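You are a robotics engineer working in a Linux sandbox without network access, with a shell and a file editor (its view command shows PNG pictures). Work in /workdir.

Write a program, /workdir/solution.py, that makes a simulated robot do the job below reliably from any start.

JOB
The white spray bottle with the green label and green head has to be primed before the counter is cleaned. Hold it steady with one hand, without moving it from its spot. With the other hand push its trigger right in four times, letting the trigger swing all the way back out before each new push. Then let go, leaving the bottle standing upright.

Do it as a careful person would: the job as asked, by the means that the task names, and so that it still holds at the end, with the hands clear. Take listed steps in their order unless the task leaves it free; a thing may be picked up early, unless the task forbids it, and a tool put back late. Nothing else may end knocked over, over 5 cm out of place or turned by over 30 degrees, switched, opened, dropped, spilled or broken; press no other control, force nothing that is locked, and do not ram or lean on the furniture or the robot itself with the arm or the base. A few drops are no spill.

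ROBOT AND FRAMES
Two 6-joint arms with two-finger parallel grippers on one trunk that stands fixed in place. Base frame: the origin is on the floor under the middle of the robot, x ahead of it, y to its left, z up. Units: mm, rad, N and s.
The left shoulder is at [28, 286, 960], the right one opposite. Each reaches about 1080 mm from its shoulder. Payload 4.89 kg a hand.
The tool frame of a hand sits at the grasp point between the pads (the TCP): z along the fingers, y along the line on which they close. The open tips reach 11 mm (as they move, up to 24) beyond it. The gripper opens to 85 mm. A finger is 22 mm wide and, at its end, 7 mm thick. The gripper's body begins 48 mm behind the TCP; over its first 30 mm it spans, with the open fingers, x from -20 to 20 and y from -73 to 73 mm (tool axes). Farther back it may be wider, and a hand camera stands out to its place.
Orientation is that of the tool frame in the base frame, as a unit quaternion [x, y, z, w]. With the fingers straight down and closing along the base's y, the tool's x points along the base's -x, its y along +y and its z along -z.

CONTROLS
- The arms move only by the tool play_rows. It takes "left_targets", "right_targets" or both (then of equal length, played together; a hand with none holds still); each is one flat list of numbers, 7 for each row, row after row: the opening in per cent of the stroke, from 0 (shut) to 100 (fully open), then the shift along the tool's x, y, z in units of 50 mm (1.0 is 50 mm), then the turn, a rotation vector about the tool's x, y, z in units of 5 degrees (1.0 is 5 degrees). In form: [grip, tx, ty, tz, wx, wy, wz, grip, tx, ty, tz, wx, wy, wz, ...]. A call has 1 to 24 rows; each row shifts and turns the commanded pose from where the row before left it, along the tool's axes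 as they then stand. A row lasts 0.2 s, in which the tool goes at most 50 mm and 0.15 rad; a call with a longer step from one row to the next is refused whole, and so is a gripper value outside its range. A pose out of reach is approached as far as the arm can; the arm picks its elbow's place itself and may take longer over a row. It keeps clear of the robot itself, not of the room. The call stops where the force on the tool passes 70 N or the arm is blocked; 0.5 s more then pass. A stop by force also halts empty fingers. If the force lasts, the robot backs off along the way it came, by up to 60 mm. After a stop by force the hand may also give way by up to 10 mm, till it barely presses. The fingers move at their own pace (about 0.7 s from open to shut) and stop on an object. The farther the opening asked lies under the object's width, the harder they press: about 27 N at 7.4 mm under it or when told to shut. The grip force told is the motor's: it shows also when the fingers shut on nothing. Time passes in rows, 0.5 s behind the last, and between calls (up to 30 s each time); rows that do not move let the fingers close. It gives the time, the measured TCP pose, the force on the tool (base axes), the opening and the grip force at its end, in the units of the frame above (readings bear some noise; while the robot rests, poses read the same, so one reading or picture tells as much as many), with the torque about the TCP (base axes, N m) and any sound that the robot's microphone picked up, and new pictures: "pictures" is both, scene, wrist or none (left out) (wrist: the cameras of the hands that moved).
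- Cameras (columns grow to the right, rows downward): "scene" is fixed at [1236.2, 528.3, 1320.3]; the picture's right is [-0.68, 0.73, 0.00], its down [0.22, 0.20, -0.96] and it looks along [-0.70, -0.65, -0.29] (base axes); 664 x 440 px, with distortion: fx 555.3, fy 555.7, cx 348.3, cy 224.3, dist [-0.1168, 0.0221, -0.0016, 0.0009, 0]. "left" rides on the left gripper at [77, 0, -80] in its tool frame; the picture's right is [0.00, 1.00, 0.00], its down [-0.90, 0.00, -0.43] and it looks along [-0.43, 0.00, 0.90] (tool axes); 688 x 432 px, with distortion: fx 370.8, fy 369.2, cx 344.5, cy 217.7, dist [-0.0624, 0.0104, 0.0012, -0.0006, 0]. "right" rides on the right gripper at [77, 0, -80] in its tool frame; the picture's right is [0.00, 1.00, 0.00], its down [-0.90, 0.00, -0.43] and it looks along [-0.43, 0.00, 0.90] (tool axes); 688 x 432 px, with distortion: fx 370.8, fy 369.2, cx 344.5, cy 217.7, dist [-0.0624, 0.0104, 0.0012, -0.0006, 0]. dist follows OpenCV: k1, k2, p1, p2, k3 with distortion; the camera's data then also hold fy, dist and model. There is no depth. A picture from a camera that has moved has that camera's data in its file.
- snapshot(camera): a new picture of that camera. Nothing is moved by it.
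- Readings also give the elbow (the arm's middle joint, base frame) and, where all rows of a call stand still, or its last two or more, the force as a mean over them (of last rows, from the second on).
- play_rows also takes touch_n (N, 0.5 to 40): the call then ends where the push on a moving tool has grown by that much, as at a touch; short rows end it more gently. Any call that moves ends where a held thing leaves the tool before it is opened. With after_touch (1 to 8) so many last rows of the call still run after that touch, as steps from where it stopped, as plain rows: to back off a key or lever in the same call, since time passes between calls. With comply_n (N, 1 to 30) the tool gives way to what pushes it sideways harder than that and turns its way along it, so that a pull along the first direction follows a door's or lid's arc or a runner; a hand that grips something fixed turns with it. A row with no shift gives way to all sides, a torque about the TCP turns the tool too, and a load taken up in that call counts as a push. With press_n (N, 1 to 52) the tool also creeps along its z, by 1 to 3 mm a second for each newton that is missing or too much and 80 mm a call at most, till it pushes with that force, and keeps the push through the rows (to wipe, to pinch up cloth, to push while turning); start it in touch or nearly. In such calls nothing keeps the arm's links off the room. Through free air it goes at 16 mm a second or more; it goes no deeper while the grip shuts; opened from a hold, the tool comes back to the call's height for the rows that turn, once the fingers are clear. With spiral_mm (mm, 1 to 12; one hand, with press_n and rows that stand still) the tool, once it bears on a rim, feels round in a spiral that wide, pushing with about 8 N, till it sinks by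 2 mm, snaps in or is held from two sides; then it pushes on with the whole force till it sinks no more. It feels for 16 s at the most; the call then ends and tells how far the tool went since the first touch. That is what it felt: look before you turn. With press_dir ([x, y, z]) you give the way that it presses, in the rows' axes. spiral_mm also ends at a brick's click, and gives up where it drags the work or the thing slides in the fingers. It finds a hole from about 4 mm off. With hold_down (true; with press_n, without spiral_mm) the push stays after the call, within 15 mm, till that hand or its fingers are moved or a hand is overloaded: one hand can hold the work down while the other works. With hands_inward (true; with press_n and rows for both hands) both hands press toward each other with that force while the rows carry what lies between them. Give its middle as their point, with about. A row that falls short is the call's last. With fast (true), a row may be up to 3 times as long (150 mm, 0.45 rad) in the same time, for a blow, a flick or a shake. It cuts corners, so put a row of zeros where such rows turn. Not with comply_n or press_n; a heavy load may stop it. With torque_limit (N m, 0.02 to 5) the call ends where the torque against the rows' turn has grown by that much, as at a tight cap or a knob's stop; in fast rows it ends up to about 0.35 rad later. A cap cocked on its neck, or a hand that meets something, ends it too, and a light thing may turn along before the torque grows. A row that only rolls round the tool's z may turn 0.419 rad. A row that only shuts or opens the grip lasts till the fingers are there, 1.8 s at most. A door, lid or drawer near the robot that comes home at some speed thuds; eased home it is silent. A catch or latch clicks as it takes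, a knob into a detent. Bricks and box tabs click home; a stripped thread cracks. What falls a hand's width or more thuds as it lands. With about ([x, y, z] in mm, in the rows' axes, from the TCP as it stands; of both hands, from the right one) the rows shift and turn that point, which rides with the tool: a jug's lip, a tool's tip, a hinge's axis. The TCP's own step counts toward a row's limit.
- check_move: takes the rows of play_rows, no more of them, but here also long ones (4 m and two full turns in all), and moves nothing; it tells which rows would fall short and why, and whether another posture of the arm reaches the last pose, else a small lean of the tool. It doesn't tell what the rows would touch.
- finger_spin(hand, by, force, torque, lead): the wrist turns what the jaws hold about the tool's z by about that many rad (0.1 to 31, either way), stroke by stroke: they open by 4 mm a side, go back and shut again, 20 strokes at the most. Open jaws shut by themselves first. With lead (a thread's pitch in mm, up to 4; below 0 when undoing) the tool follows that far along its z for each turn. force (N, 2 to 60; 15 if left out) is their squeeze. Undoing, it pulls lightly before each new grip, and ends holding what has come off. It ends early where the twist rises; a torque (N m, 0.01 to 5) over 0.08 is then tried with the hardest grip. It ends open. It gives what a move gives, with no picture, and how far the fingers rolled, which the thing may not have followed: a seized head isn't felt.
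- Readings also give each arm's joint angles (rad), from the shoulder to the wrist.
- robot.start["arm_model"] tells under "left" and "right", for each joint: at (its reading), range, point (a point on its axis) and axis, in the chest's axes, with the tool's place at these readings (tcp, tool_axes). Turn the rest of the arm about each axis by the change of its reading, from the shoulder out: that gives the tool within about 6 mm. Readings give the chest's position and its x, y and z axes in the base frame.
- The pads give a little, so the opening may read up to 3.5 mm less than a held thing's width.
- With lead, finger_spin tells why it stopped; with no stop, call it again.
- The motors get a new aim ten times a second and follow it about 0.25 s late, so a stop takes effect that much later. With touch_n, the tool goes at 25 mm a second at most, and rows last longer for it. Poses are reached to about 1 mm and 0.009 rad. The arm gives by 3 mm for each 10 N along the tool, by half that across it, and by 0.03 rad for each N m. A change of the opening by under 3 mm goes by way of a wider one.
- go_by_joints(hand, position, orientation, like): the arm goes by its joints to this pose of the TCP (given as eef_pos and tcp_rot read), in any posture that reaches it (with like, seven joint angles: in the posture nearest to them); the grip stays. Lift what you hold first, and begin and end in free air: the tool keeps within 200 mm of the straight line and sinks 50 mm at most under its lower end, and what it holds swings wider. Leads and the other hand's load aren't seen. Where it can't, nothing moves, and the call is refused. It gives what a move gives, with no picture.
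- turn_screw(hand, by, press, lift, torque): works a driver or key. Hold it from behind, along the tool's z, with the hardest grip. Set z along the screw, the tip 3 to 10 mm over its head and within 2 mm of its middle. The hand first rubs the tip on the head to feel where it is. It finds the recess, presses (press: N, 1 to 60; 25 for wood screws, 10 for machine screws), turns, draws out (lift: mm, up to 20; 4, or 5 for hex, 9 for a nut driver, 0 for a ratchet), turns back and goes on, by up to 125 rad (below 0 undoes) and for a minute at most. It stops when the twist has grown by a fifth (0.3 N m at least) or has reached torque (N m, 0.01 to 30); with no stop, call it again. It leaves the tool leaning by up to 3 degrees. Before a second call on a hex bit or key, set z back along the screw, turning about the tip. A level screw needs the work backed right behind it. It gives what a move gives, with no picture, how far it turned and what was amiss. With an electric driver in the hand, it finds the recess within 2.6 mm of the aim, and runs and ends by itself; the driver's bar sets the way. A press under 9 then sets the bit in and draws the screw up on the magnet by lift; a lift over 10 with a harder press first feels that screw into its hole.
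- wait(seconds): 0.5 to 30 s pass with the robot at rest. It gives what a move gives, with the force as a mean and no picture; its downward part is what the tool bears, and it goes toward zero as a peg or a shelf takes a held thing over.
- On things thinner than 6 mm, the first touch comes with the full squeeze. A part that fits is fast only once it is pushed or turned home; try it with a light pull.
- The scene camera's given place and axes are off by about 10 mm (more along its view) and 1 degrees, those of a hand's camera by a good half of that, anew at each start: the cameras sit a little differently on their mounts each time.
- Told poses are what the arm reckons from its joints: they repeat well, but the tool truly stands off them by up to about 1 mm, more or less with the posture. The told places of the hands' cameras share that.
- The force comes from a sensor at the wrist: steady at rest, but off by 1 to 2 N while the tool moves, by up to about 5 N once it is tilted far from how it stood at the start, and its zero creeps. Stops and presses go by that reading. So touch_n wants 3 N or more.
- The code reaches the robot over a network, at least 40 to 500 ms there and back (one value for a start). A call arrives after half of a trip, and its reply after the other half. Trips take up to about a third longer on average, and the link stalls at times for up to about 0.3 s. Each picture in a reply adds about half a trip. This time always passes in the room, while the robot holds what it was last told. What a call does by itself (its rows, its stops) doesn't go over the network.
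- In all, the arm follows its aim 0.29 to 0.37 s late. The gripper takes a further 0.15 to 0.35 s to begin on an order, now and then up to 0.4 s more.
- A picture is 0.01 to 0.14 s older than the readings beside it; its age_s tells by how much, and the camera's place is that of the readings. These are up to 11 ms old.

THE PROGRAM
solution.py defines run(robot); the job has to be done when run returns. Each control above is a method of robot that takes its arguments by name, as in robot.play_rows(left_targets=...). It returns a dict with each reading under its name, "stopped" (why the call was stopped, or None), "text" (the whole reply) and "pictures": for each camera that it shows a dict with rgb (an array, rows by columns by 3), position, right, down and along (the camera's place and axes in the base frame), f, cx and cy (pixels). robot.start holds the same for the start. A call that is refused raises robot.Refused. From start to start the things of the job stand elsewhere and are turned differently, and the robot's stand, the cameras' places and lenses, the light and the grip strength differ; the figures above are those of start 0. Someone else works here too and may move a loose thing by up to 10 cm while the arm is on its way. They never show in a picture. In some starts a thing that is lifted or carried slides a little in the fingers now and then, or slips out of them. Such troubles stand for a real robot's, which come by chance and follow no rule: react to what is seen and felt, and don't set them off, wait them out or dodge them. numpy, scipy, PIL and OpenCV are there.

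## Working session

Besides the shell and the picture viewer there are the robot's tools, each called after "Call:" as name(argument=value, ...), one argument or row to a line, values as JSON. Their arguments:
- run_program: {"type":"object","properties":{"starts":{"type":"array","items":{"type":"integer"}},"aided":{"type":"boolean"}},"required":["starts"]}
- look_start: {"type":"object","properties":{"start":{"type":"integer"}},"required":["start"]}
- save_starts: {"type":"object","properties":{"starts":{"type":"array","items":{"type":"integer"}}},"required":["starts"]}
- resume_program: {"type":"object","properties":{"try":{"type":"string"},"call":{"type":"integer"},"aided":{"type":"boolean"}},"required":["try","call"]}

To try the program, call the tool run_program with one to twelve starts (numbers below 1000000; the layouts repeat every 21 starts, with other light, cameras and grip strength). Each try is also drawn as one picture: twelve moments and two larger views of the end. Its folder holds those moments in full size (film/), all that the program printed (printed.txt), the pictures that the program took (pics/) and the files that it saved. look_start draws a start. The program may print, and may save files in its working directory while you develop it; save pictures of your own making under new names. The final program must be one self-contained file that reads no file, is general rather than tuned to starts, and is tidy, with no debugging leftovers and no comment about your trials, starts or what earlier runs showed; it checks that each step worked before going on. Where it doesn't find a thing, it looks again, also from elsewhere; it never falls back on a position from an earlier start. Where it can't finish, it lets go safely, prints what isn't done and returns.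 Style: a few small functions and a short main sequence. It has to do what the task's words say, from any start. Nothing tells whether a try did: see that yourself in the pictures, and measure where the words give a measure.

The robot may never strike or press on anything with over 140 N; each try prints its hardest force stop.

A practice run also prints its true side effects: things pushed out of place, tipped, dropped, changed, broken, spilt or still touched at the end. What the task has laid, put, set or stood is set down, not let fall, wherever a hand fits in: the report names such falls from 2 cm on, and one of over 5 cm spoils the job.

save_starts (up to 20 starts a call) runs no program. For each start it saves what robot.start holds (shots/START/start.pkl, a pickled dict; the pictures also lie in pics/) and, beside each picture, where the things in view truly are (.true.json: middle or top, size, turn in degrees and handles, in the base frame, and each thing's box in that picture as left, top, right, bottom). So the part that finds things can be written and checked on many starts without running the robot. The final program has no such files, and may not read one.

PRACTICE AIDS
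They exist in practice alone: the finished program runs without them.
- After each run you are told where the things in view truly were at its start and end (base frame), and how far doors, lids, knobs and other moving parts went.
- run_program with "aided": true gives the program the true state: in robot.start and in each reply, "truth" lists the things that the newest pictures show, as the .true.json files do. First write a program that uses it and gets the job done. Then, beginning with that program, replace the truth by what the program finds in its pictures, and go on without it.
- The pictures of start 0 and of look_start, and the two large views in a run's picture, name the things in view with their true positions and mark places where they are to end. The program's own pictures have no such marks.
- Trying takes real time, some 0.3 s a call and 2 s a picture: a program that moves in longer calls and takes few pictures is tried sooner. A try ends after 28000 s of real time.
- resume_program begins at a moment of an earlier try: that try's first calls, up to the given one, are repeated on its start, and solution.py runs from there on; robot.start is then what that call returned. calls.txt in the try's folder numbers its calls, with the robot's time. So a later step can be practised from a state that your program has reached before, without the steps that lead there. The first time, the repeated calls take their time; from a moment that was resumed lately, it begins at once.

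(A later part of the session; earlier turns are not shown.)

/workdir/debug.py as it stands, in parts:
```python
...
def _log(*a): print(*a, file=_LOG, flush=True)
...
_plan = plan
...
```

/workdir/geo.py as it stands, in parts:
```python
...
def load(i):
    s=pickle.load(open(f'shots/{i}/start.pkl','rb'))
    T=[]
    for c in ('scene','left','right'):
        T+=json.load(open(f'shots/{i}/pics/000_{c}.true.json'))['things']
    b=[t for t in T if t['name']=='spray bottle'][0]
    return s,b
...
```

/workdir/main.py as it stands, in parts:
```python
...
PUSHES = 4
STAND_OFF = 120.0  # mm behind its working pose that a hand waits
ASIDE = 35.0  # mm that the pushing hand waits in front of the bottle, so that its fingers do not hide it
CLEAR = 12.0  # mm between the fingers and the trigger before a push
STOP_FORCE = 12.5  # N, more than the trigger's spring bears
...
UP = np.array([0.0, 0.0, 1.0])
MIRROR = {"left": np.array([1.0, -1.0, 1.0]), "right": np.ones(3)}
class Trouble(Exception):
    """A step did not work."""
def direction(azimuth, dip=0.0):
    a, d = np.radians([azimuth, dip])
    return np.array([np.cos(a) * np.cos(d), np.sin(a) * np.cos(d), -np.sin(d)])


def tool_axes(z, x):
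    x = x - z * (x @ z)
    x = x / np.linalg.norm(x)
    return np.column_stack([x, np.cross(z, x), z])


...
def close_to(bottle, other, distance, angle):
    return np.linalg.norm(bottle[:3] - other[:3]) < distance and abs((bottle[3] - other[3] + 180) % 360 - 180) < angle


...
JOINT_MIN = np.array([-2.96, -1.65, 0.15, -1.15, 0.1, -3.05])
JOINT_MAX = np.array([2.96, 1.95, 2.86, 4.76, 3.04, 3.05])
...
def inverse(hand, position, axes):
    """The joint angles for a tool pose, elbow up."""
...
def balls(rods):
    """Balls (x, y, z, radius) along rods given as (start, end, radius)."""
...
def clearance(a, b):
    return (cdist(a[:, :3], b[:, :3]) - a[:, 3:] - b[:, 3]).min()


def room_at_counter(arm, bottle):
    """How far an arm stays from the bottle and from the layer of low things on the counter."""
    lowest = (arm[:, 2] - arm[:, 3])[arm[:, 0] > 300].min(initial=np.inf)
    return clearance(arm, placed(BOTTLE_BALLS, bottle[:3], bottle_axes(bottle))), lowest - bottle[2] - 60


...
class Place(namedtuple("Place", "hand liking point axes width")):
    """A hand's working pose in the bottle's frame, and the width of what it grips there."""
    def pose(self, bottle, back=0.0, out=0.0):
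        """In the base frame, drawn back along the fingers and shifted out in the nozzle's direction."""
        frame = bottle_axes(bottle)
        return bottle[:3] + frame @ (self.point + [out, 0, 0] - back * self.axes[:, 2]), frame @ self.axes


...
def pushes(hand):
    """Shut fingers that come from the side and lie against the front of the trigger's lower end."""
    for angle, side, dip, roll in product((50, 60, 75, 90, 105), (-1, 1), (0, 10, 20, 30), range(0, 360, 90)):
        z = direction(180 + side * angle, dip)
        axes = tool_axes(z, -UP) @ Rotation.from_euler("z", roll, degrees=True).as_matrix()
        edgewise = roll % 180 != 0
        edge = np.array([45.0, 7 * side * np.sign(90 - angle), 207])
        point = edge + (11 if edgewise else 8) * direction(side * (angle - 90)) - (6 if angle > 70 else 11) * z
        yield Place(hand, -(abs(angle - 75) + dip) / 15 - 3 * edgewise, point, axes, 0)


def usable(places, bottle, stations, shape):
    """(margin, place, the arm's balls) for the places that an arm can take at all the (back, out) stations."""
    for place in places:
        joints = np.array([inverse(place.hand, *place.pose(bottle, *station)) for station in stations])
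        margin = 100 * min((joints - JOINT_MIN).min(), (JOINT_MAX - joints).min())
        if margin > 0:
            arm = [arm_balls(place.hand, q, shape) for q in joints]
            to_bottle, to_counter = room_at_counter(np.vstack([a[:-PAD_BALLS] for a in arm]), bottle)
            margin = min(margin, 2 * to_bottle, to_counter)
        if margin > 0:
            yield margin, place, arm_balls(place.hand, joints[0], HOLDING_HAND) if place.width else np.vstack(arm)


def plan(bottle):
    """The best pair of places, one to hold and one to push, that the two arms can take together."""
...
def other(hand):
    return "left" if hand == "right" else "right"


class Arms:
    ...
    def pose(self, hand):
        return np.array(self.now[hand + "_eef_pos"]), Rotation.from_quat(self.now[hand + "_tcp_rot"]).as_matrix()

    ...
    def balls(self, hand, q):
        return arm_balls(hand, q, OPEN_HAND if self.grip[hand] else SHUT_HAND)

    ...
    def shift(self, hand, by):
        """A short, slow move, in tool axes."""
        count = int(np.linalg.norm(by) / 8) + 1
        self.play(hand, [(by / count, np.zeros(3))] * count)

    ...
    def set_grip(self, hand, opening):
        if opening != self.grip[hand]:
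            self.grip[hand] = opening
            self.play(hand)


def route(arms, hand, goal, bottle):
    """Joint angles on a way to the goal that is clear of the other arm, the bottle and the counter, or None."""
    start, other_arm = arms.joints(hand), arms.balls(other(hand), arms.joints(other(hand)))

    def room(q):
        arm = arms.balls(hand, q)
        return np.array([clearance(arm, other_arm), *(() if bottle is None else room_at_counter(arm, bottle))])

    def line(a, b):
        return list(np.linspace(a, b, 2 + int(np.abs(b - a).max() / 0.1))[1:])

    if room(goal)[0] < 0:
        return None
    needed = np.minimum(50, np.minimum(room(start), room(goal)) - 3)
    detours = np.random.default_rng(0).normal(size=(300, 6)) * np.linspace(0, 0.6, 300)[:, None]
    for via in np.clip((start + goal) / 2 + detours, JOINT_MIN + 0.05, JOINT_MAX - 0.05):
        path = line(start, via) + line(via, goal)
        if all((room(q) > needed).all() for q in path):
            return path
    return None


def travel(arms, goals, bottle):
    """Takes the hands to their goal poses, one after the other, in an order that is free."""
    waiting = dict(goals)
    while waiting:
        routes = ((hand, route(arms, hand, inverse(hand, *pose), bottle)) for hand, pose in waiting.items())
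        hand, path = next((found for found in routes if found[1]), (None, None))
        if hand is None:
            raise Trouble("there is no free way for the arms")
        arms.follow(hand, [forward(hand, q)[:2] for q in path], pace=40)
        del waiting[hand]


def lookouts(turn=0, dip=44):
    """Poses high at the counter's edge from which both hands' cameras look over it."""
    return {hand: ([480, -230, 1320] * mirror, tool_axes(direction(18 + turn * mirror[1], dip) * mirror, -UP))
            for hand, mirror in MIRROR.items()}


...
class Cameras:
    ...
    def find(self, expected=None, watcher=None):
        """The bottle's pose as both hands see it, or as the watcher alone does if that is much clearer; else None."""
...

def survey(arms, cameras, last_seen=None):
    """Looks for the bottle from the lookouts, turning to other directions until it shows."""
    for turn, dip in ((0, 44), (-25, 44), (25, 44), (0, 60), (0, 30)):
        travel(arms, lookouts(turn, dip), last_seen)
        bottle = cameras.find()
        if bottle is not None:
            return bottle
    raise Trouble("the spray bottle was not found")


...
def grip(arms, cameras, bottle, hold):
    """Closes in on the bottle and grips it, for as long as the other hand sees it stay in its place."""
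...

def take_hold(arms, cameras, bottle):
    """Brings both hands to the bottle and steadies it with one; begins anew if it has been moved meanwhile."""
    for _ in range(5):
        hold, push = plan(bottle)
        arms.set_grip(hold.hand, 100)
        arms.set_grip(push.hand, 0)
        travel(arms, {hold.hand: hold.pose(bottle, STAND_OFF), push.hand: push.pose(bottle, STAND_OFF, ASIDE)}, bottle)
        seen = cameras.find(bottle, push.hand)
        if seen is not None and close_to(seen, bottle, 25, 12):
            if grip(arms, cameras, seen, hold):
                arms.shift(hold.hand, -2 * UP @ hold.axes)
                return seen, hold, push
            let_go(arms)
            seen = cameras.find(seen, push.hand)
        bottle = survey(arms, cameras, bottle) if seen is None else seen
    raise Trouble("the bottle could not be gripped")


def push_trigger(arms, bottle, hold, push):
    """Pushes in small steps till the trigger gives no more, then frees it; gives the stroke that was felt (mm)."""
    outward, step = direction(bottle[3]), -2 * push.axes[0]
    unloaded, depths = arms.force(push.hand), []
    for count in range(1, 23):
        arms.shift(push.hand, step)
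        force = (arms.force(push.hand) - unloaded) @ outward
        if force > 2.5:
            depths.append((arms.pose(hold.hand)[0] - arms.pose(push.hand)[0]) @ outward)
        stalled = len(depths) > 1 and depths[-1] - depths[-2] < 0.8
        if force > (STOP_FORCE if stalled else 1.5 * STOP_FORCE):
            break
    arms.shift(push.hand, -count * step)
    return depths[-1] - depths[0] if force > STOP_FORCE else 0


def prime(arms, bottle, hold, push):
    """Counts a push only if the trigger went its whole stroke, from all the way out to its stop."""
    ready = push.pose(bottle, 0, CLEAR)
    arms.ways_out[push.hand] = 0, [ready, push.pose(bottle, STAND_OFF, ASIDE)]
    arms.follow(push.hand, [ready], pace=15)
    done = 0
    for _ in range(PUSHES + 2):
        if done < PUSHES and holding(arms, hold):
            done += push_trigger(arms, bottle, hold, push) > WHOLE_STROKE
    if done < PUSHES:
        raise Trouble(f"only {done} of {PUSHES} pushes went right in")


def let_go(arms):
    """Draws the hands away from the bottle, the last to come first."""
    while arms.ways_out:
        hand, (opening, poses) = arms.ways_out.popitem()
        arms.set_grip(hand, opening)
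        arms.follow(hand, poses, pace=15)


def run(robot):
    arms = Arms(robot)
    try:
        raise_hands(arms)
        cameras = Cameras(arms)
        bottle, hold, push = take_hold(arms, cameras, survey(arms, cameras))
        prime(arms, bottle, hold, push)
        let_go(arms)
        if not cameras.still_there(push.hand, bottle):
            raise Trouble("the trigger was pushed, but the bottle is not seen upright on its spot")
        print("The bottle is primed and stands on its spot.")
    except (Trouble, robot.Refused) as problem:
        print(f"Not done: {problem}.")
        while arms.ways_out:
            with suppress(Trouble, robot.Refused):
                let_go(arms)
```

Call:
run_program(
  starts=[8,9,10],
  aided=true,
)

```text
start 8: the program ran to its end; ended at 147 s after 89 calls; force stops 0; side effects: none; picture: runs/006_start8/film.png
truly, at the start (base frame, mm): spray bottle middle [780.0, 104.0, 1035.0], turned 42.0 degrees; spray bottle trigger middle [753.0, 80.0, 1125.0], turned to -0.0 degrees (shut 0.0, open 20.0); sponge middle [670.0, -260.0, 916.0]
truly, at the end (base frame, mm): spray bottle middle [781.0, 105.0, 1035.0], turned 42.0 degrees; spray bottle trigger middle [753.0, 81.0, 1125.0], turned to -0.0 degrees (shut 0.0, open 20.0); lane five send button middle [929.0, 56.0, 902.0], slid to -0.0 (shut 0.0, open 2.0); lane four send button middle [911.0, 288.0, 902.0], slid to -0.0 (shut 0.0, open 2.0); sponge middle [670.0, -260.0, 916.0]
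truly, parts that move: spray bottle trigger turns from 0 (shut) to 20 (open) degrees: -0 at the start, -0 to 20 on the way, -0 at the end; lane five send button slides from 0 (shut) to 2 (open) mm: -0 at the start, -0 to -0 on the way, -0 at the end; lane four send button slides from 0 (shut) to 2 (open) mm: -0 at the start, -0 to -0 on the way, -0 at the end; lane six send button slides from 0 (shut) to 2 (open) mm: -0 at the start, -0 to -0 on the way, -0 at the end
The bottle is primed and stands on its spot.

start 9: the program ran to its end; ended at 118 s after 81 calls; force stops 0; side effects: none; picture: runs/006_start9/film.png
truly, at the start (base frame, mm): spray bottle middle [810.0, 31.0, 1035.0], turned 16.0 degrees; spray bottle trigger middle [774.0, 21.0, 1125.0], turned to -0.0 degrees (shut 0.0, open 20.0); sponge middle [670.0, -160.0, 916.0]; coaster middle [700.0, -370.0, 915.0], turned -76.0 degrees
truly, at the end (base frame, mm): spray bottle middle [813.0, 31.0, 1035.0], turned 16.0 degrees; spray bottle trigger middle [777.0, 21.0, 1125.0], turned to -0.0 degrees (shut 0.0, open 20.0); lane five send button middle [929.0, 156.0, 902.0], slid to -0.0 (shut 0.0, open 2.0); sponge middle [670.0, -160.0, 916.0]; lane six send button middle [963.0, -77.0, 902.0], slid to -0.0 (shut 0.0, open 2.0); lane four send button middle [911.0, 389.0, 902.0], slid to -0.0 (shut 0.0, open 2.0)
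truly, parts that move: spray bottle trigger turns from 0 (shut) to 20 (open) degrees: -0 at the start, -0 to 20 on the way, -0 at the end; lane five send button slides from 0 (shut) to 2 (open) mm: -0 at the start, -0 to -0 on the way, -0 at the end; lane six send button slides from 0 (shut) to 2 (open) mm: -0 at the start, -0 to -0 on the way, -0 at the end; lane four send button slides from 0 (shut) to 2 (open) mm: -0 at the start, -0 to -0 on the way, -0 at the end; sugar syrup pump slides from 0 (shut) to 18 (open) mm: -0 at the start, -0 to -0 on the way, -0 at the end
The bottle is primed and stands on its spot.

start 10: the program ran to its end; ended at 169 s after 90 calls; force stops 0; side effects: none; picture: runs/006_start10/film.png
truly, at the start (base frame, mm): spray bottle middle [849.0, -21.0, 1035.0], turned -66.0 degrees; spray bottle trigger middle [834.0, 13.0, 1125.0], turned to -0.0 degrees (shut 0.0, open 20.0); sponge middle [770.0, -210.0, 916.0]; coaster middle [800.0, -420.0, 915.0], turned -76.0 degrees; coaster middle [800.0, -420.0, 909.0], turned -83.0 degrees; coaster middle [800.0, -420.0, 903.0], turned -90.0 degrees
truly, at the end (base frame, mm): spray bottle middle [850.0, -22.0, 1035.0], turned -66.0 degrees; spray bottle trigger middle [835.0, 12.0, 1125.0], turned to -0.0 degrees (shut 0.0, open 20.0); sponge middle [770.0, -210.0, 916.0]
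truly, parts that move: spray bottle trigger turns from 0 (shut) to 20 (open) degrees: -0 at the start, -0 to 20 on the way, -0 at the end; lane five send button slides from 0 (shut) to 2 (open) mm: -0 at the start, -0 to -0 on the way, -0 at the end; lane six send button slides from 0 (shut) to 2 (open) mm: -0 at the start, -0 to -0 on the way, -0 at the end; sugar syrup pump slides from 0 (shut) to 18 (open) mm: -0 at the start, -0 to -0 on the way, -0 at the end
The bottle is primed and stands on its spot.
```

```bash
cd /workdir && for d in runs/006_*; do echo == $d; grep -v heard $d/dbg.txt; done
```

```text
== runs/006_start10
START [850.  -23.3 900.  114. ]
snapshot keys ['stopped', 'text', 'taken', 'truth', 'pictures']
FIND 22.4 [851.9 -20.1 900.9 115.1] err [ 2.1 -3.   0.9  1.1] [(2, 0.8), (2, 0.52), (2, 0.46), (2, 0.41), (2, 0.38), (2, 0.51)] {'left': array([ 2.8,  5.4, 12.4]), 'right': array([-2.1, -3.4,  9.4])}
PLAN hold left w25 at [ -5.4  -0.  258.1] az 180 dip 50 camx [ 0.8  0.  -0.6] | push az 50 dip 10 camx [ 0.1  0.1 -1. ]
FIND 36.7 [850.3 -21.7 901.6 114.2] err [ 1.4 -0.9  1.6  0.2] [(2, 0.87), (2, 0.55), (2, 0.51), (2, 0.48), (2, 0.87), (2, 0.88), (1, 0.86), (2, 0.87)] {'left': array([ 2.8,  5.4, 12.4]), 'right': array([-2.1, -3.4,  9.4])}
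STILL 42.6 True 0.85 diff [-0.8  0.2 -2.  -0.8] err [ 1.9 -0.2 -0.4 -0.6] true [850.  -23.3 900.  114. ] gaps [85.2, 0.0]
STILL 45.8 True 0.85 diff [-0.7 -0.2 -1.8 -1.2] err [ 1.5 -0.1 -0.2 -1. ] true [850.  -23.3 900.  114. ] gaps [85.2, 0.0]
STILL 50.9 True 0.86 diff [-1.6  0.3 -1.8 -0.1] err [ 2.3  0.5 -0.2  0.2] true [850.  -23.3 900.  114. ] gaps [24.0, 0.0]
PUSH 12.3 t 81.2 2.2/0.5/-0.0 3.9/1.0/-0.0 4.6/2.9/-0.0 4.6/5.3/0.1 6.1/6.1/2.3 7.9/7.4/5.3 9.5/7.9/8.0 10.8/9.0/10.0 12.2/9.5/12.4 13.6/10.1/15.1 15.1/10.4/17.3 16.3/11.0/19.4 16.9/12.9/20.0 -0.4/0.1/-0.0 [851.  -23.3 900.  114. ] 0 24.0 32.7
PUSH 12.5 t 105.5 1.9/0.4/-0.0 3.6/0.5/-0.0 5.1/1.7/-0.0 5.1/4.8/-0.0 6.4/6.5/2.0 7.9/7.5/4.3 9.7/7.5/7.3 10.9/8.4/9.7 12.4/9.2/11.7 14.3/9.3/14.8 15.5/10.0/17.2 17.3/10.8/19.5 17.6/13.7/20.0 -0.9/-0.7/-0.0 [851.  -24.3 900.  114. ] 0 24.0 33.1
PUSH 12.3 t 131.7 2.0/0.3/-0.0 4.1/1.0/-0.0 5.6/1.5/-0.0 5.9/4.2/-0.0 7.2/7.2/1.8 8.3/7.7/3.8 9.8/8.3/6.6 11.3/9.0/8.6 13.0/9.9/11.1 14.5/10.3/13.8 16.0/10.6/16.1 17.3/11.3/18.3 18.5/12.3/20.0 18.2/15.4/20.0 -0.2/0.5/-0.0 [851.  -24.3 900.  114. ] 0 24.0 32.9
PUSH 12.4 t 157.9 2.0/0.4/-0.0 4.0/-0.2/-0.0 5.9/0.3/-0.0 6.6/3.5/-0.0 7.2/5.6/0.9 8.8/6.5/3.6 10.7/7.5/6.7 12.2/8.6/9.0 13.5/8.9/11.0 15.3/9.3/13.7 16.6/9.7/16.2 17.5/10.2/18.1 19.1/11.9/20.0 19.0/14.2/20.0 -0.0/-0.3/-0.0 [851.  -24.3 900.  114. ] 0 24.0 32.3
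STILL 167.8 True 0.85 diff [ 1.6 -2.4 -0.9 -1.4] err [-0.1 -0.9  0.7 -1.1] true [851.  -24.3 900.  114. ] gaps [84.8, 0.0]
== runs/006_start8
START [781.9 105.7 900.  222. ]
snapshot keys ['stopped', 'text', 'taken', 'truth', 'pictures']
FIND 18.9 [783.6 105.5 899.1 222.2] err [-1.2  1.3 -0.9  0.2] [(2, 0.8), (2, 0.44), (2, 0.44), (2, 0.49), (2, 0.44), (2, 0.46)] {'left': array([-6.3,  0.7,  9.5]), 'right': array([-1.8, -0.1,  5.5])}
PLAN hold right w25 at [ -6.   -0.  258.5] az 180 dip 60 camx [ 0.9  0.  -0.5] | push az -75 dip 10 camx [ 0.  -0.2 -1. ]
FIND 32.6 [781.6 105.3 901.8 221.7] err [ 0.4  0.1  1.8 -0.3] [(2, 0.86), (2, 0.86), (2, 0.58), (2, 0.86), (2, 0.39), (2, 0.46), (1, 0.84), (2, 0.86)] {'left': array([-6.3,  0.7,  9.5]), 'right': array([-1.8, -0.1,  5.5])}
STILL 37.7 True 0.84 diff [ 2.8 -0.   0.5  0.6] err [-1.7  2.   2.4  0.2] true [781.9 105.7 900.  222. ] gaps [0.0, 85.1]
STILL 40.5 True 0.83 diff [ 3.3 -0.5  0.8  0.7] err [-1.7  2.6  2.7  0.4] true [781.9 105.7 900.  222. ] gaps [0.0, 85.1]
STILL 44.6 True 0.83 diff [ 2.5 -0.4  0.3 -0.2] err [-1.1  2.1  2.2 -0.5] true [781.9 105.7 900.  222. ] gaps [0.0, 24.0]
PUSH 11.8 t 71.3 2.1/0.3/-0.0 3.9/0.5/-0.0 5.3/2.2/-0.0 5.7/5.6/0.4 7.3/6.4/3.5 8.7/7.1/5.6 10.6/7.7/8.4 12.3/8.6/11.3 14.0/9.3/14.1 15.9/9.5/16.5 16.9/9.7/18.6 17.9/12.0/20.0 17.6/14.8/20.0 -0.8/-0.1/-0.0 [781.9 106.6 900.  221. ] 0 24.0 20.7
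PUSH 12.5 t 92.9 1.5/0.3/-0.0 3.6/0.1/-0.0 5.3/0.4/-0.0 6.2/3.6/-0.0 6.9/5.9/1.0 8.6/6.7/4.1 9.9/7.4/6.2 11.9/8.0/9.4 13.5/8.7/11.9 14.9/9.1/14.2 16.8/9.9/17.2 18.6/10.8/19.7 18.8/13.4/20.0 -1.3/0.0/-0.0 [782.9 106.6 900.  221. ] 0 24.0 20.5
PUSH 12.0 t 114.4 2.1/0.7/-0.0 4.1/0.3/-0.0 6.1/0.6/-0.0 7.5/1.8/-0.0 7.8/6.0/0.6 8.8/6.4/2.8 10.8/7.3/5.9 12.9/8.3/9.0 14.9/8.8/12.1 16.5/9.4/14.8 18.0/9.8/17.0 19.0/10.1/18.9 19.8/12.7/20.0 -0.4/-0.2/-0.0 [782.9 106.6 900.  221. ] 0 24.0 20.8
PUSH 12.8 t 137.6 2.4/0.3/-0.0 3.7/0.3/-0.0 5.6/0.7/-0.0 7.6/0.7/-0.0 7.6/5.3/-0.0 8.9/6.4/2.2 11.0/7.4/5.4 12.5/8.6/8.2 14.2/8.8/10.9 15.7/9.5/13.3 17.9/10.0/16.6 19.1/10.6/18.6 20.1/12.9/20.0 20.4/16.3/20.0 -0.7/0.1/-0.0 [782.9 106.7 900.  222. ] 0 24.0 20.8
STILL 146.7 True 0.83 diff [ 3.   0.4 -0.3 -1.2] err [-0.6  1.8  1.5 -1.5] true [782.9 106.7 900.  222. ] gaps [0.0, 85.1]
== runs/006_start9
START [812.4  31.7 900.  196. ]
snapshot keys ['stopped', 'text', 'taken', 'truth', 'pictures']
FIND 16.7 [810.3  30.8 899.3 197. ] err [ 2.2  0.3 -0.7  1. ] [(2, 0.85), (2, 0.48), (2, 0.53), (2, 0.44), (2, 0.47), (2, 0.44)] {'left': array([-7.5, -4.9,  7.6]), 'right': array([ 4.5,  4.2, -7.4])}
PLAN hold right w25 at [ -6.   -0.  258.5] az 180 dip 60 camx [ 0.9  0.  -0.5] | push az -75 dip 10 camx [ 0.  -0.2 -1. ]
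FIND 28.6 [813.4  30.3 899.8 195.4] err [-0.5  1.6 -0.2 -0.6] [(2, 0.85), (2, 0.57), (2, 0.5), (2, 0.85), (2, 0.84), (2, 0.4), (1, 0.84), (2, 0.84)] {'left': array([-7.5, -4.9,  7.6]), 'right': array([ 4.5,  4.2, -7.4])}
STILL 33.0 True 0.85 diff [-3.9  2.3 -2.1 -0.6] err [ 2.6 -1.7 -2.2 -1.1] true [812.4  31.7 900.  196. ] gaps [0.0, 85.2]
STILL 35.3 True 0.85 diff [-3.9  2.8 -1.9 -1. ] err [ 2.4 -2.2 -2.1 -1.5] true [812.4  31.7 900.  196. ] gaps [0.0, 85.2]
STILL 38.8 True 0.85 diff [-3.2  0.3 -2.2 -2. ] err [ 2.5  0.5 -2.4 -2.6] true [812.4  31.7 900.  196. ] gaps [0.0, 24.0]
PUSH 13.0 t 59.6 1.7/0.1/-0.0 2.3/3.1/-0.0 3.2/6.1/1.2 5.4/7.6/4.3 6.8/8.1/6.6 8.5/8.4/9.2 10.3/9.0/12.0 12.5/9.6/15.6 13.4/10.4/17.2 15.1/11.1/20.0 15.3/14.4/20.0 -0.2/-0.1/-0.0 [812.4  31.7 900.  196. ] 0 24.0 26.5
PUSH 11.8 t 75.8 2.3/0.4/-0.0 3.1/2.3/-0.0 3.2/6.2/0.2 5.2/7.1/3.8 7.2/7.8/6.8 8.4/8.5/9.0 10.4/9.2/12.2 12.0/9.8/14.6 13.0/10.3/16.6 15.0/11.2/20.0 15.0/14.9/20.0 -0.4/-0.1/-0.0 [812.4  31.7 900.  196. ] 0 24.0 27.0
PUSH 12.0 t 92.1 2.2/0.1/-0.0 3.7/1.1/-0.0 3.4/5.7/0.3 5.0/6.7/3.1 6.7/7.5/6.0 8.6/8.2/8.9 10.1/8.9/11.6 11.4/9.5/13.8 13.7/10.4/17.2 15.6/11.3/20.0 15.4/13.7/20.0 -1.1/0.5/-0.0 [812.4  31.7 900.  196. ] 0 24.0 26.6
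PUSH 12.4 t 109.9 2.2/0.6/-0.0 4.2/0.2/-0.0 4.7/3.9/-0.0 5.3/6.1/1.4 6.9/7.1/4.3 9.2/8.0/7.8 10.5/8.4/9.9 13.1/9.0/13.6 14.2/9.6/15.7 16.4/10.3/19.3 16.5/12.2/20.0 17.1/15.4/20.0 -0.2/-0.3/-0.0 [814.4  31.7 900.  196. ] 1 24.0 26.7
STILL 118.3 True 0.85 diff [-1.4  1.4 -1.7 -1.9] err [ 3.3 -0.9 -1.9 -2.5] true [815.4  31.7 900.  196. ] gaps [0.0, 85.2]
```

View /workdir/runs/006_start10/film.png

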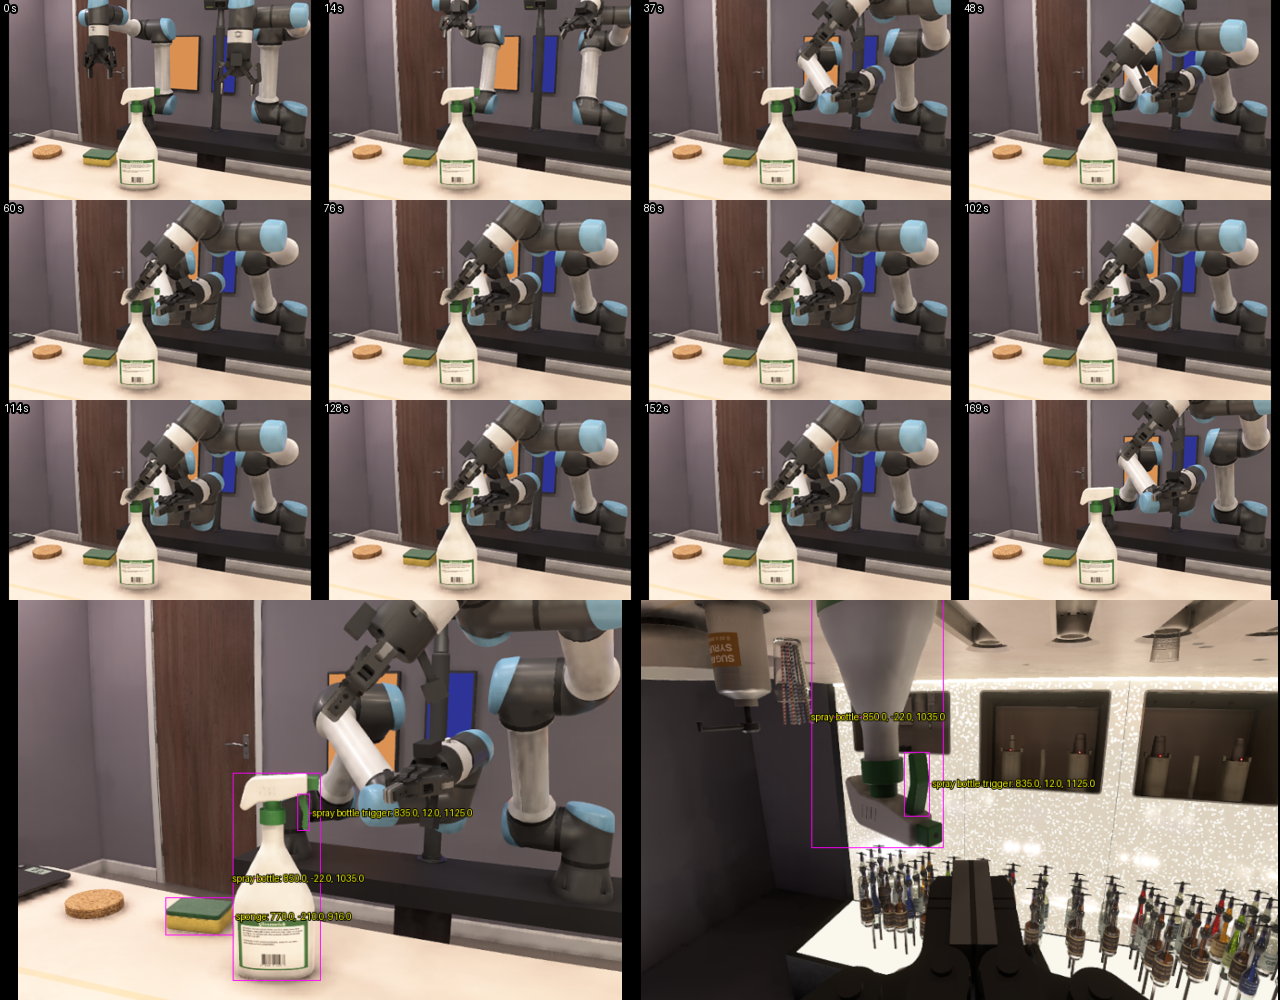

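```bash
cd /workdir && python - <<'E'
s=open('main.py').read()
s=s.replace("(11 if edgewise else 8) * direction","(11 if edgewise else 14) * direction")
s=s.replace("CLEAR = 12.0","CLEAR = 10.0").replace("STAND_OFF = 120.0","STAND_OFF = 130.0").replace("ASIDE = 35.0","ASIDE = 25.0")
s=s.replace("-2 * UP @ hold.axes","-4 * UP @ hold.axes")
open('main.py','w').write(s)
E
cat > feas5.py <<'E'
from main import *
import main,sys
from geo import load
from collections import Counter
C=Counter(); rng=np.random.default_rng(0)
P0=main.pushes
def desc(h,p):
    zp=p.axes[:,2]; cx=p.axes[:,0][2]
    return ('h' if h.width==25 else 'C')+('d' if cx<-.5 else 'u' if cx>.5 else 'e')+f"{abs(np.degrees(np.arctan2(-zp[1],-zp[0]))):.0f}/{np.degrees(np.arcsin(-zp[2])):.0f}"
for i in range(21):
    s,b=load(i); r=''
    for az in [None,*range(0,360,45)]:
        c=np.array(b['centre'])+(0 if az is None else 90*direction(az)); phi=b['yaw']+180
        B=np.array([c[0],c[1],900,phi])
        try: d=desc(*plan(B))
        except Trouble: d='--'
        if d[1] in 'eu':
            main.pushes=lambda h:(p for p in P0(h) if p.axes[2,0]<-.5)
            try: d+='>'+desc(*plan(B))
            except Trouble: d+='>--'
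            main.pushes=P0
        r+=f' {d:9}'
    print(f'{i:2}',r,flush=True)
E
python feas5.py
```

```text
 0  hd60/10   hd60/10   hd60/10   hd75/10   hd75/10   hd75/10   hd75/10   hd60/10   hd60/10  
 1  hd75/10   hd50/10   hd50/10   hd60/10   hd75/10   hd75/10   hd75/10   hd75/10   hd75/10  
 2  hd75/10   hd75/10   hd75/10   hd75/10   hd75/10   hd75/10   hd75/20   hd75/20   hd75/20  
 3  hd75/10   hd75/10   hd75/10   hd75/10   hd75/10   hd75/10   hd75/10   hd75/10   hd75/10  
 4  hd75/10   hd75/10   hd75/10   hd75/10   hd75/10   hu75/-0>hd75/10 hd75/20   hd75/10   hd75/10  
 5  hd75/10   hd75/10   hd75/10   hd75/10   hd75/10   hu90/-0>hd75/20 hd75/20   hd75/20   hd75/10  
 6  hd60/10   hd50/10   hd50/20   hd60/20   hd75/20   hd75/20   hd75/10   hd75/10   hd60/10  
 7  hd75/10   --        hd90/10   hd75/10   hd75/10   hd75/10   hd75/10   hd75/20   --       
 8  hd75/10   hd60/10   hd60/10   hd50/10   hd75/20   hd75/10   hu75/-0>hd75/10 hd75/10   hd75/10  
 9  hd75/10   hd60/10   hd60/10   hd50/10   hd60/10   hd75/10   hd75/10   hd75/10   hd75/10  
10  hd60/10   Cd60/10   hd60/10   hd75/10   hd75/10   hd75/10   hd75/10   hd60/10   Cd60/10  
11  hd50/10   Cd60/10   Cd60/10   hd60/10   hd75/10   hd75/10   hd60/10   Cd60/10   Cd60/10  
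12  hd75/10   hd60/10   hd60/10   hd75/10   hd75/10   hd75/10   hd75/10   hd75/10   hd75/10  
13  hd75/10   Cd75/10   Cd75/10   hd75/10   hd75/10   hd75/10   hd75/10   hd75/10   Cd75/10  
14  hd75/10   hd75/10   hd75/10   hd75/20   hd75/20   hd75/10   hd75/10   hd75/10   hd75/10  
15  hd75/10   --        --        --        hd75/10   hd75/10   hd75/10   hd75/10   hd75/10  
16  hd60/10   hu90/20>Cd50/20 hd50/10   hd75/10   hd75/10   hd75/10   hd60/20   hd50/10   hd50/20  
17  hd75/20   he105/10>hd90/20 hd75/20   hd75/20   hd75/20   hd75/20   hd75/20   hd75/20   hd90/20  
18  hd60/10   Cd75/10   Cd75/10   Cd75/10   hd75/10   hd75/10   hd75/10   hd75/10   Cd75/10  
19  hd75/10   hd75/10   hd75/10   hd75/10   hd75/10   hd75/10   hd75/10   hd75/10   hd75/10  
20  hd75/10   hd75/10   hd75/10   hd75/10   hd75/10   hd75/10   hd75/10   hd75/10   hd75/10  
```

```bash
cd /workdir && python - <<'E'
s=open('main.py').read()
a=s.index('    for angle, side, dip, roll in product('); b=s.index('def usable(')
s=s[:a]+'''    for angle, side, dip in product((50, 60, 75, 90, 105), (-1, 1), (0, 10, 20, 30)):
        z = direction(180 + side * angle, dip)
        edge = np.array([45.0, 7 * side * np.sign(90 - angle), 207])
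        point = edge + 14 * direction(side * (angle - 90)) - (6 if angle > 70 else 11) * z
        yield Place(hand, -(abs(angle - 75) + dip) / 15, point, tool_axes(z, -UP), 0)


'''+s[b:]
a=s.index('    if room(goal)[0] < 0:'); b=s.index('def travel(')
s=s[:a]+'''    at_ends = np.minimum(room(start), room(goal)) - 3
    detours = np.random.default_rng(0).normal(size=(150, 6)) * np.linspace(0, 0.6, 150)[:, None]
    vias = np.clip((start + goal) / 2 + detours, JOINT_MIN + 0.05, JOINT_MAX - 0.05)
    for wanted, via in product(([50, 110, 50], [30, 50, 30]), vias if room(goal)[0] > 0 else []):
        path = line(start, via) + line(via, goal)
        if all((room(q) > np.minimum(wanted, at_ends)).all() for q in path):
            return path
    return None


'''+s[b:]
s=s.replace("*(() if bottle is None else room_at_counter(arm, bottle))])","*((np.inf, np.inf) if bottle is None else room_at_counter(arm, bottle))])")
open('main.py','w').write(s)
E
cat > troute.py <<'E'
from main import *
import main,sys,time
from geo import load
class Fake(Arms):
    def __init__(s): s.q={h:inverse(h,*p) for h,p in lookouts().items()}; s.grip=dict.fromkeys(MIRROR,100); s.log=[]; s.b=None
    def joints(s,h): return s.q[h]
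    def follow(s,h,poses,pace):
        qs=[inverse(h,*p) for p in poses]; o=s.balls(other(h),s.q[other(h)])
        r=np.min([[clearance(s.balls(h,q),o),*room_at_counter(s.balls(h,q),s.b)] for q in qs],0)
        L=np.abs(np.diff([s.q[h]]+qs,axis=0)).max(1).sum()/np.abs(qs[-1]-s.q[h]).max()
        s.log.append(f'{h[0]} {np.round(r).astype(int)} x{L:.1f}'); s.q[h]=qs[-1]
rng=np.random.default_rng(1)
for i in range(21):
    st,b=load(i); A=Fake(); t0=time.time(); B=np.array([*b['centre'][:2],900,b['yaw']+180])
    try:
        for k in range(2):
            A.b=B; hold,push=plan(B); A.grip={hold.hand:100,push.hand:0}
            travel(A,{hold.hand: hold.pose(B, STAND_OFF), push.hand: push.pose(B, STAND_OFF, ASIDE)},B); A.log.append('|')
            B=B+np.append(rng.uniform(40,100)*direction(rng.uniform(0,360)),rng.uniform(-20,20))
        travel(A,lookouts(),A.b)
    except Trouble as e: A.log.append(str(e))
    print(i,f'{time.time()-t0:.1f}s',*A.log,flush=True)
E
python troute.py
```

```text
0 0.3s l [340  88 286] x1.0 r [113 123  59] x1.0 | l [124  79 245] x1.0 r [116 123  59] x1.0 | l [111  93 277] x1.0 r [202 123  94] x1.0
1 0.2s l [353 104 296] x1.0 r [142 115  61] x1.0 | l [164 102 310] x1.0 r [171 115  60] x1.0 | l [177 123 330] x1.0 r [196 128  99] x1.0
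2 0.3s l [350 113 315] x1.0 r [174 115  69] x1.0 | l [181 110 309] x1.0 r [198  86  66] x1.0 | l [238 128 323] x1.0 r [335 118 109] x1.0
3 0.3s r [344 110 296] x1.0 l [211 115  58] x1.0 | r [193 107 299] x1.0 l [200  85  58] x1.0 | l [219 112  78] x1.0 r [336 125 315] x1.0
4 0.8s l [173 104 309] x1.0 r [ 72 115  59] x1.2 | r [ 12  75 104] x1.1 l [  3 107 124] x8.9 | l [ 17 107 144] x1.2 r [332 120 322] x1.0
5 0.4s l [133 110 315] x1.0 r [106 115  82] x1.0 | l [184 101 309] x1.0 r [163 115  59] x1.0 | l [180 116 325] x1.0 r [313 111  73] x1.0
6 0.3s r [190  88 286] x1.0 l [ 82 113  59] x1.0 | r [133  81 289] x1.0 l [135  87  59] x1.0 | l [124 111  74] x1.0 r [184 115 311] x1.0
7 0.2s r [349 107 274] x1.0 l [189 115  64] x1.0 | r [192 103 286] x1.0 l [201  55  61] x1.0 | l [202 117 101] x1.0 r [342 133 308] x1.0
8 0.3s r [204  97 299] x1.0 l [118 111  59] x1.0 | r [154  89 299] x1.0 l [148 115  58] x1.0 | l [122 113  79] x1.0 r [261 104 306] x1.0
9 0.2s r [225  97 299] x1.0 l [101 112  64] x1.0 | r [152  97 259] x1.0 l [148 115  60] x1.0 | l [111 114  85] x1.0 r [278 115 280] x1.0
10 0.3s l [320  88 286] x1.0 r [119 117  61] x1.0 | l [ 76  85 239] x1.0 r [103 123  60] x1.0 | l [124 102 253] x1.0 r [124 110 100] x1.0
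11 0.3s l [324  94 232] x1.0 r [ 72 111  64] x1.0 | l [ 86  87 243] x1.0 r [104 123  54] x1.1 | l [135  99 293] x1.0 r [215 110  82] x1.0
12 0.3s r [271  97 299] x1.0 l [112 114  60] x1.0 | r [ 97  90 302] x1.0 l [115  52  60] x1.0 | l [128 111  78] x1.0 r [218 118 327] x1.0
13 0.3s l [351  96 150] x1.0 r [243 115  58] x1.0 | l [209  98 133] x1.0 r [211 115  58] x1.0 | l [239 104 195] x1.0 r [321 124  91] x1.0
14 0.3s r [293 110 309] x1.0 l [163 113  66] x1.0 | r [202 103 286] x1.0 l [210 115  61] x1.0 | l [198 115  98] x1.0 r [336 132 306] x1.0
15 0.2s l [353 104 309] x1.0 r [140 115  58] x1.0 | the two hands cannot reach the bottle together
16 0.2s l [226  88 279] x1.0 r [ 97 121  59] x1.0 | l [140  80 286] x1.0 r [136 123  59] x1.0 | l [152 114 309] x1.0 r [312 121  82] x1.0
17 0.3s r [315 107 299] x1.0 l [134 107 124] x1.0 | r [224  92 301] x1.0 l [200 107 124] x1.0 | l [150 114 156] x1.0 r [346 130 326] x1.0
18 0.6s l [351  83 187] x1.0 r [249 123  59] x1.0 | r [169  65 105] x1.3 there is no free way for the arms
19 0.4s l [354 114 317] x1.0 r [169 110  59] x1.0 | l [173 110 317] x1.0 r [ 38 115  60] x1.0 | l [ 47 119 321] x1.0 r [ 66 111  68] x1.4
20 0.4s l [293 113 315] x1.0 r [204 113  58] x1.0 | l [222 101 309] x1.0 r [198 115  59] x1.0 | l [184 121 320] x1.0 r [186 111  84] x1.0
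```

```bash
cd /workdir && python - <<'E'
s=open('main.py').read()
a=s.index('def take_hold('); b=s.index('def push_trigger(')
s=s[:a]+'''def take_hold(arms, cameras):
    """Finds the bottle, brings both hands to it and steadies it with one; begins anew if it has been moved."""
    bottle = None
    for _ in range(5):
        bottle = survey(arms, cameras, bottle)
        hold, push = plan(bottle)
        arms.set_grip(hold.hand, 100)
        arms.set_grip(push.hand, 0)
        travel(arms, {hold.hand: hold.pose(bottle, STAND_OFF), push.hand: push.pose(bottle, STAND_OFF, ASIDE)}, bottle)
        seen = cameras.find(bottle, push.hand)
        if seen is not None and close_to(seen, bottle, 20, 10):
            if grip(arms, cameras, seen, hold):
                arms.shift(hold.hand, -4 * UP @ hold.axes)
                return seen, hold, push
            let_go(arms)
            seen = cameras.find(seen, push.hand)
        bottle = bottle if seen is None else seen
    raise Trouble("the bottle could not be gripped")


'''+s[b:]
s=s.replace("take_hold(arms, cameras, survey(arms, cameras))","take_hold(arms, cameras)").replace("last_seen=None","last_seen")
s=s.replace('''    ready = push.pose(bottle, 0, CLEAR)
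    arms.ways_out[push.hand] = 0, [ready, push.pose(bottle, STAND_OFF, ASIDE)]
    arms.follow(push.hand, [ready], pace=15)
''','''    way_in = [push.pose(bottle, STAND_OFF, ASIDE), push.pose(bottle, 0, CLEAR)]
    arms.ways_out[push.hand] = 0, way_in[::-1]
    arms.follow(push.hand, way_in, pace=15)
''')
open('main.py','w').write(s)
E
cat > fake_move.py <<'E'

# emulate a moved bottle: the first survey reports a place up to 10 cm off
_survey = survey
def survey(arms, cameras, last):
    b = _survey(arms, cameras, last)
    if last is None:
        rng = np.random.default_rng(int(abs(b[0]) * 100))
        for _ in range(20):
            d = np.append(rng.uniform(60, 100) * direction(rng.uniform(0, 360)), rng.uniform(-20, 20))
            try: _plan(b + d); break
            except Trouble: pass
        _log('FAKE', d); b = b + d
    return b
E
cat > force_cone.py <<'E'

_holds = holds
def holds(hand): return (p for p in _holds(hand) if p.width == 40)
E
cat main.py debug.py fake_move.py > solution.py
```

```text
(no output)
```

Call:
run_program(
  starts=[112,114,115,116,117,118],
  aided=true,
)

```text
start 112: the program ran to its end; ended at 193 s after 104 calls; force stops 0; side effects: none; picture: runs/007_start112/film.png
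truly, at the start (base frame, mm): spray bottle middle [900.0, -81.0, 1035.0], turned -137.0 degrees; sponge middle [770.0, -210.0, 916.0]; coaster middle [800.0, -420.0, 915.0], turned -76.0 degrees; coaster middle [800.0, -420.0, 909.0], turned -83.0 degrees; coaster middle [800.0, -420.0, 903.0], turned -90.0 degrees
truly, at the end (base frame, mm): spray bottle middle [897.0, -81.0, 1035.0], turned -140.0 degrees; spray bottle trigger middle [925.0, -57.0, 1125.0], turned to -0.0 degrees (shut 0.0, open 20.0); lane five send button middle [1029.0, 106.0, 902.0], slid to -0.0 (shut 0.0, open 2.0); lane four send button middle [1011.0, 338.0, 902.0], slid to -0.0 (shut 0.0, open 2.0); lane six send button middle [1063.0, -127.0, 902.0], slid to -0.0 (shut 0.0, open 2.0); sponge middle [770.0, -210.0, 916.0]; sugar syrup pump middle [1065.0, -410.0, 1093.0], slid to -0.0 (shut 0.0, open 18.0)
truly, parts that move: spray bottle trigger turns from 0 (shut) to 20 (open) degrees: -0 at the start, -0 to 20 on the way, -0 at the end; sugar syrup pump slides from 0 (shut) to 18 (open) mm: -0 at the start, -0 to -0 on the way, -0 at the end; lane five send button slides from 0 (shut) to 2 (open) mm: -0 at the start, -0 to -0 on the way, -0 at the end; lane six send button slides from 0 (shut) to 2 (open) mm: -0 at the start, -0 to -0 on the way, -0 at the end; lane four send button slides from 0 (shut) to 2 (open) mm: -0 at the start, -0 to -0 on the way, -0 at the end
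The bottle is primed and stands on its spot.

start 114: the program ran to its end; ended at 166 s after 98 calls; force stops 0; side effects: none; picture: runs/007_start114/film.png
truly, at the start (base frame, mm): spray bottle middle [810.0, 31.0, 1035.0], turned 16.0 degrees; spray bottle trigger middle [774.0, 21.0, 1125.0], turned to -0.0 degrees (shut 0.0, open 20.0); sponge middle [670.0, -160.0, 916.0]
truly, at the end (base frame, mm): spray bottle middle [810.0, 31.0, 1035.0], turned 15.0 degrees; spray bottle trigger middle [775.0, 22.0, 1125.0], turned to -0.0 degrees (shut 0.0, open 20.0); lane five send button middle [929.0, 156.0, 902.0], slid to -0.0 (shut 0.0, open 2.0); sponge middle [670.0, -160.0, 916.0]; lane four send button middle [911.0, 388.0, 902.0], slid to -0.0 (shut 0.0, open 2.0); lane six send button middle [963.0, -77.0, 902.0], slid to -0.0 (shut 0.0, open 2.0)
truly, parts that move: spray bottle trigger turns from 0 (shut) to 20 (open) degrees: -0 at the start, -0 to 20 on the way, -0 at the end; lane six send button slides from 0 (shut) to 2 (open) mm: -0 at the start, -0 to -0 on the way, -0 at the end; lane five send button slides from 0 (shut) to 2 (open) mm: -0 at the start, -0 to -0 on the way, -0 at the end; sugar syrup pump slides from 0 (shut) to 18 (open) mm: -0 at the start, -0 to -0 on the way, -0 at the end; lane four send button slides from 0 (shut) to 2 (open) mm: -0 at the start, -0 to -0 on the way, -0 at the end
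The bottle is primed and stands on its spot.

start 115: the program ran to its end; ended at 212 s after 108 calls; force stops 0; side effects: none; picture: runs/007_start115/film.png
truly, at the start (base frame, mm): spray bottle middle [849.0, -21.0, 1035.0], turned -66.0 degrees; spray bottle trigger middle [834.0, 13.0, 1125.0], turned to -0.0 degrees (shut 0.0, open 20.0); sponge middle [770.0, -210.0, 916.0]; coaster middle [800.0, -420.0, 915.0], turned -76.0 degrees; coaster middle [800.0, -420.0, 909.0], turned -83.0 degrees; coaster middle [800.0, -420.0, 903.0], turned -90.0 degrees
truly, at the end (base frame, mm): spray bottle middle [850.0, -22.0, 1035.0], turned -68.0 degrees; spray bottle trigger middle [836.0, 12.0, 1125.0], turned to -0.0 degrees (shut 0.0, open 20.0); sponge middle [770.0, -210.0, 916.0]; lane five send button middle [1029.0, 106.0, 902.0], slid to -0.0 (shut 0.0, open 2.0)
truly, parts that move: spray bottle trigger turns from 0 (shut) to 20 (open) degrees: -0 at the start, -0 to 20 on the way, -0 at the end; lane five send button slides from 0 (shut) to 2 (open) mm: -0 at the start, -0 to -0 on the way, -0 at the end; lane six send button slides from 0 (shut) to 2 (open) mm: -0 at the start, -0 to -0 on the way, -0 at the end; sugar syrup pump slides from 0 (shut) to 18 (open) mm: -0 at the start, -0 to -0 on the way, -0 at the end
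The bottle is primed and stands on its spot.

start 116: the program ran to its end; ended at 165 s after 106 calls; force stops 0; side effects: none; picture: runs/007_start116/film.png
truly, at the start (base frame, mm): spray bottle middle [870.0, -76.0, 1035.0], turned -71.0 degrees; spray bottle trigger middle [858.0, -41.0, 1125.0], turned to -0.0 degrees (shut 0.0, open 20.0); sponge middle [720.0, -210.0, 916.0]; coaster middle [750.0, -420.0, 915.0], turned -76.0 degrees; coaster middle [750.0, -420.0, 909.0], turned -83.0 degrees; coaster middle [750.0, -420.0, 903.0], turned -90.0 degrees
truly, at the end (base frame, mm): spray bottle middle [872.0, -77.0, 1035.0], turned -71.0 degrees; spray bottle trigger middle [860.0, -43.0, 1125.0], turned to -0.0 degrees (shut 0.0, open 20.0); sponge middle [720.0, -210.0, 916.0]; lane six send button middle [1013.0, -127.0, 902.0], slid to -0.0 (shut 0.0, open 2.0)
truly, parts that move: spray bottle trigger turns from 0 (shut) to 20 (open) degrees: -0 at the start, -0 to 20 on the way, -0 at the end; sugar syrup pump slides from 0 (shut) to 18 (open) mm: -0 at the start, -0 to -0 on the way, -0 at the end; lane six send button slides from 0 (shut) to 2 (open) mm: -0 at the start, -0 to -0 on the way, -0 at the end; lane five send button slides from 0 (shut) to 2 (open) mm: -0 at the start, -0 to -0 on the way, -0 at the end; lane four send button slides from 0 (shut) to 2 (open) mm: -0 at the start, -0 to -0 on the way, -0 at the end
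The bottle is primed and stands on its spot.

start 117: the program ran to its end; ended at 168 s after 100 calls; force stops 0; side effects: none; picture: runs/007_start117/film.png
truly, at the start (base frame, mm): spray bottle middle [823.0, 4.0, 1035.0], turned 24.0 degrees; spray bottle trigger middle [789.0, -11.0, 1125.0], turned to -0.0 degrees (shut 0.0, open 20.0); sponge middle [720.0, -210.0, 916.0]; coaster middle [750.0, -420.0, 915.0], turned -76.0 degrees; coaster middle [750.0, -420.0, 909.0], turned -83.0 degrees; coaster middle [750.0, -420.0, 903.0], turned -90.0 degrees; lane four send button middle [961.0, 338.0, 902.0], slid to -0.0 (shut 0.0, open 2.0)
truly, at the end (base frame, mm): spray bottle middle [826.0, 5.0, 1035.0], turned 24.0 degrees; spray bottle trigger middle [792.0, -10.0, 1125.0], turned to -0.0 degrees (shut 0.0, open 20.0); sponge middle [720.0, -210.0, 916.0]; lane five send button middle [979.0, 106.0, 902.0], slid to -0.0 (shut 0.0, open 2.0)
truly, parts that move: spray bottle trigger turns from 0 (shut) to 20 (open) degrees: -0 at the start, -0 to 20 on the way, -0 at the end; lane four send button slides from 0 (shut) to 2 (open) mm: -0 at the start, -0 to -0 on the way, -0 at the end; lane five send button slides from 0 (shut) to 2 (open) mm: -0 at the start, -0 to -0 on the way, -0 at the end; lane six send button slides from 0 (shut) to 2 (open) mm: -0 at the start, -0 to -0 on the way, -0 at the end
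The bottle is primed and stands on its spot.

start 118: the program ran to its end; ended at 208 s after 115 calls; force stops 0; side effects: none; picture: runs/007_start118/film.png
truly, at the start (base frame, mm): spray bottle middle [852.0, 130.0, 1035.0], turned 92.0 degrees; spray bottle trigger middle [854.0, 94.0, 1125.0], turned to -0.0 degrees (shut 0.0, open 20.0); sponge middle [720.0, -160.0, 916.0]
truly, at the end (base frame, mm): spray bottle middle [851.0, 133.0, 1035.0], turned 93.0 degrees; spray bottle trigger middle [854.0, 97.0, 1125.0], turned to -0.0 degrees (shut 0.0, open 20.0); sponge middle [720.0, -160.0, 916.0]; lane six send button middle [1013.0, -77.0, 902.0], slid to -0.0 (shut 0.0, open 2.0); coaster middle [750.0, -370.0, 915.0], turned -76.0 degrees; coaster middle [750.0, -370.0, 909.0], turned -83.0 degrees; coaster middle [750.0, -370.0, 903.0], turned -90.0 degrees
truly, parts that move: spray bottle trigger turns from 0 (shut) to 20 (open) degrees: -0 at the start, -0 to 20 on the way, -0 at the end; lane five send button slides from 0 (shut) to 2 (open) mm: -0 at the start, -0 to -0 on the way, -0 at the end; lane six send button slides from 0 (shut) to 2 (open) mm: -0 at the start, -0 to -0 on the way, -0 at the end; lane four send button slides from 0 (shut) to 2 (open) mm: -0 at the start, -0 to -0 on the way, -0 at the end
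The bottle is primed and stands on its spot.
```

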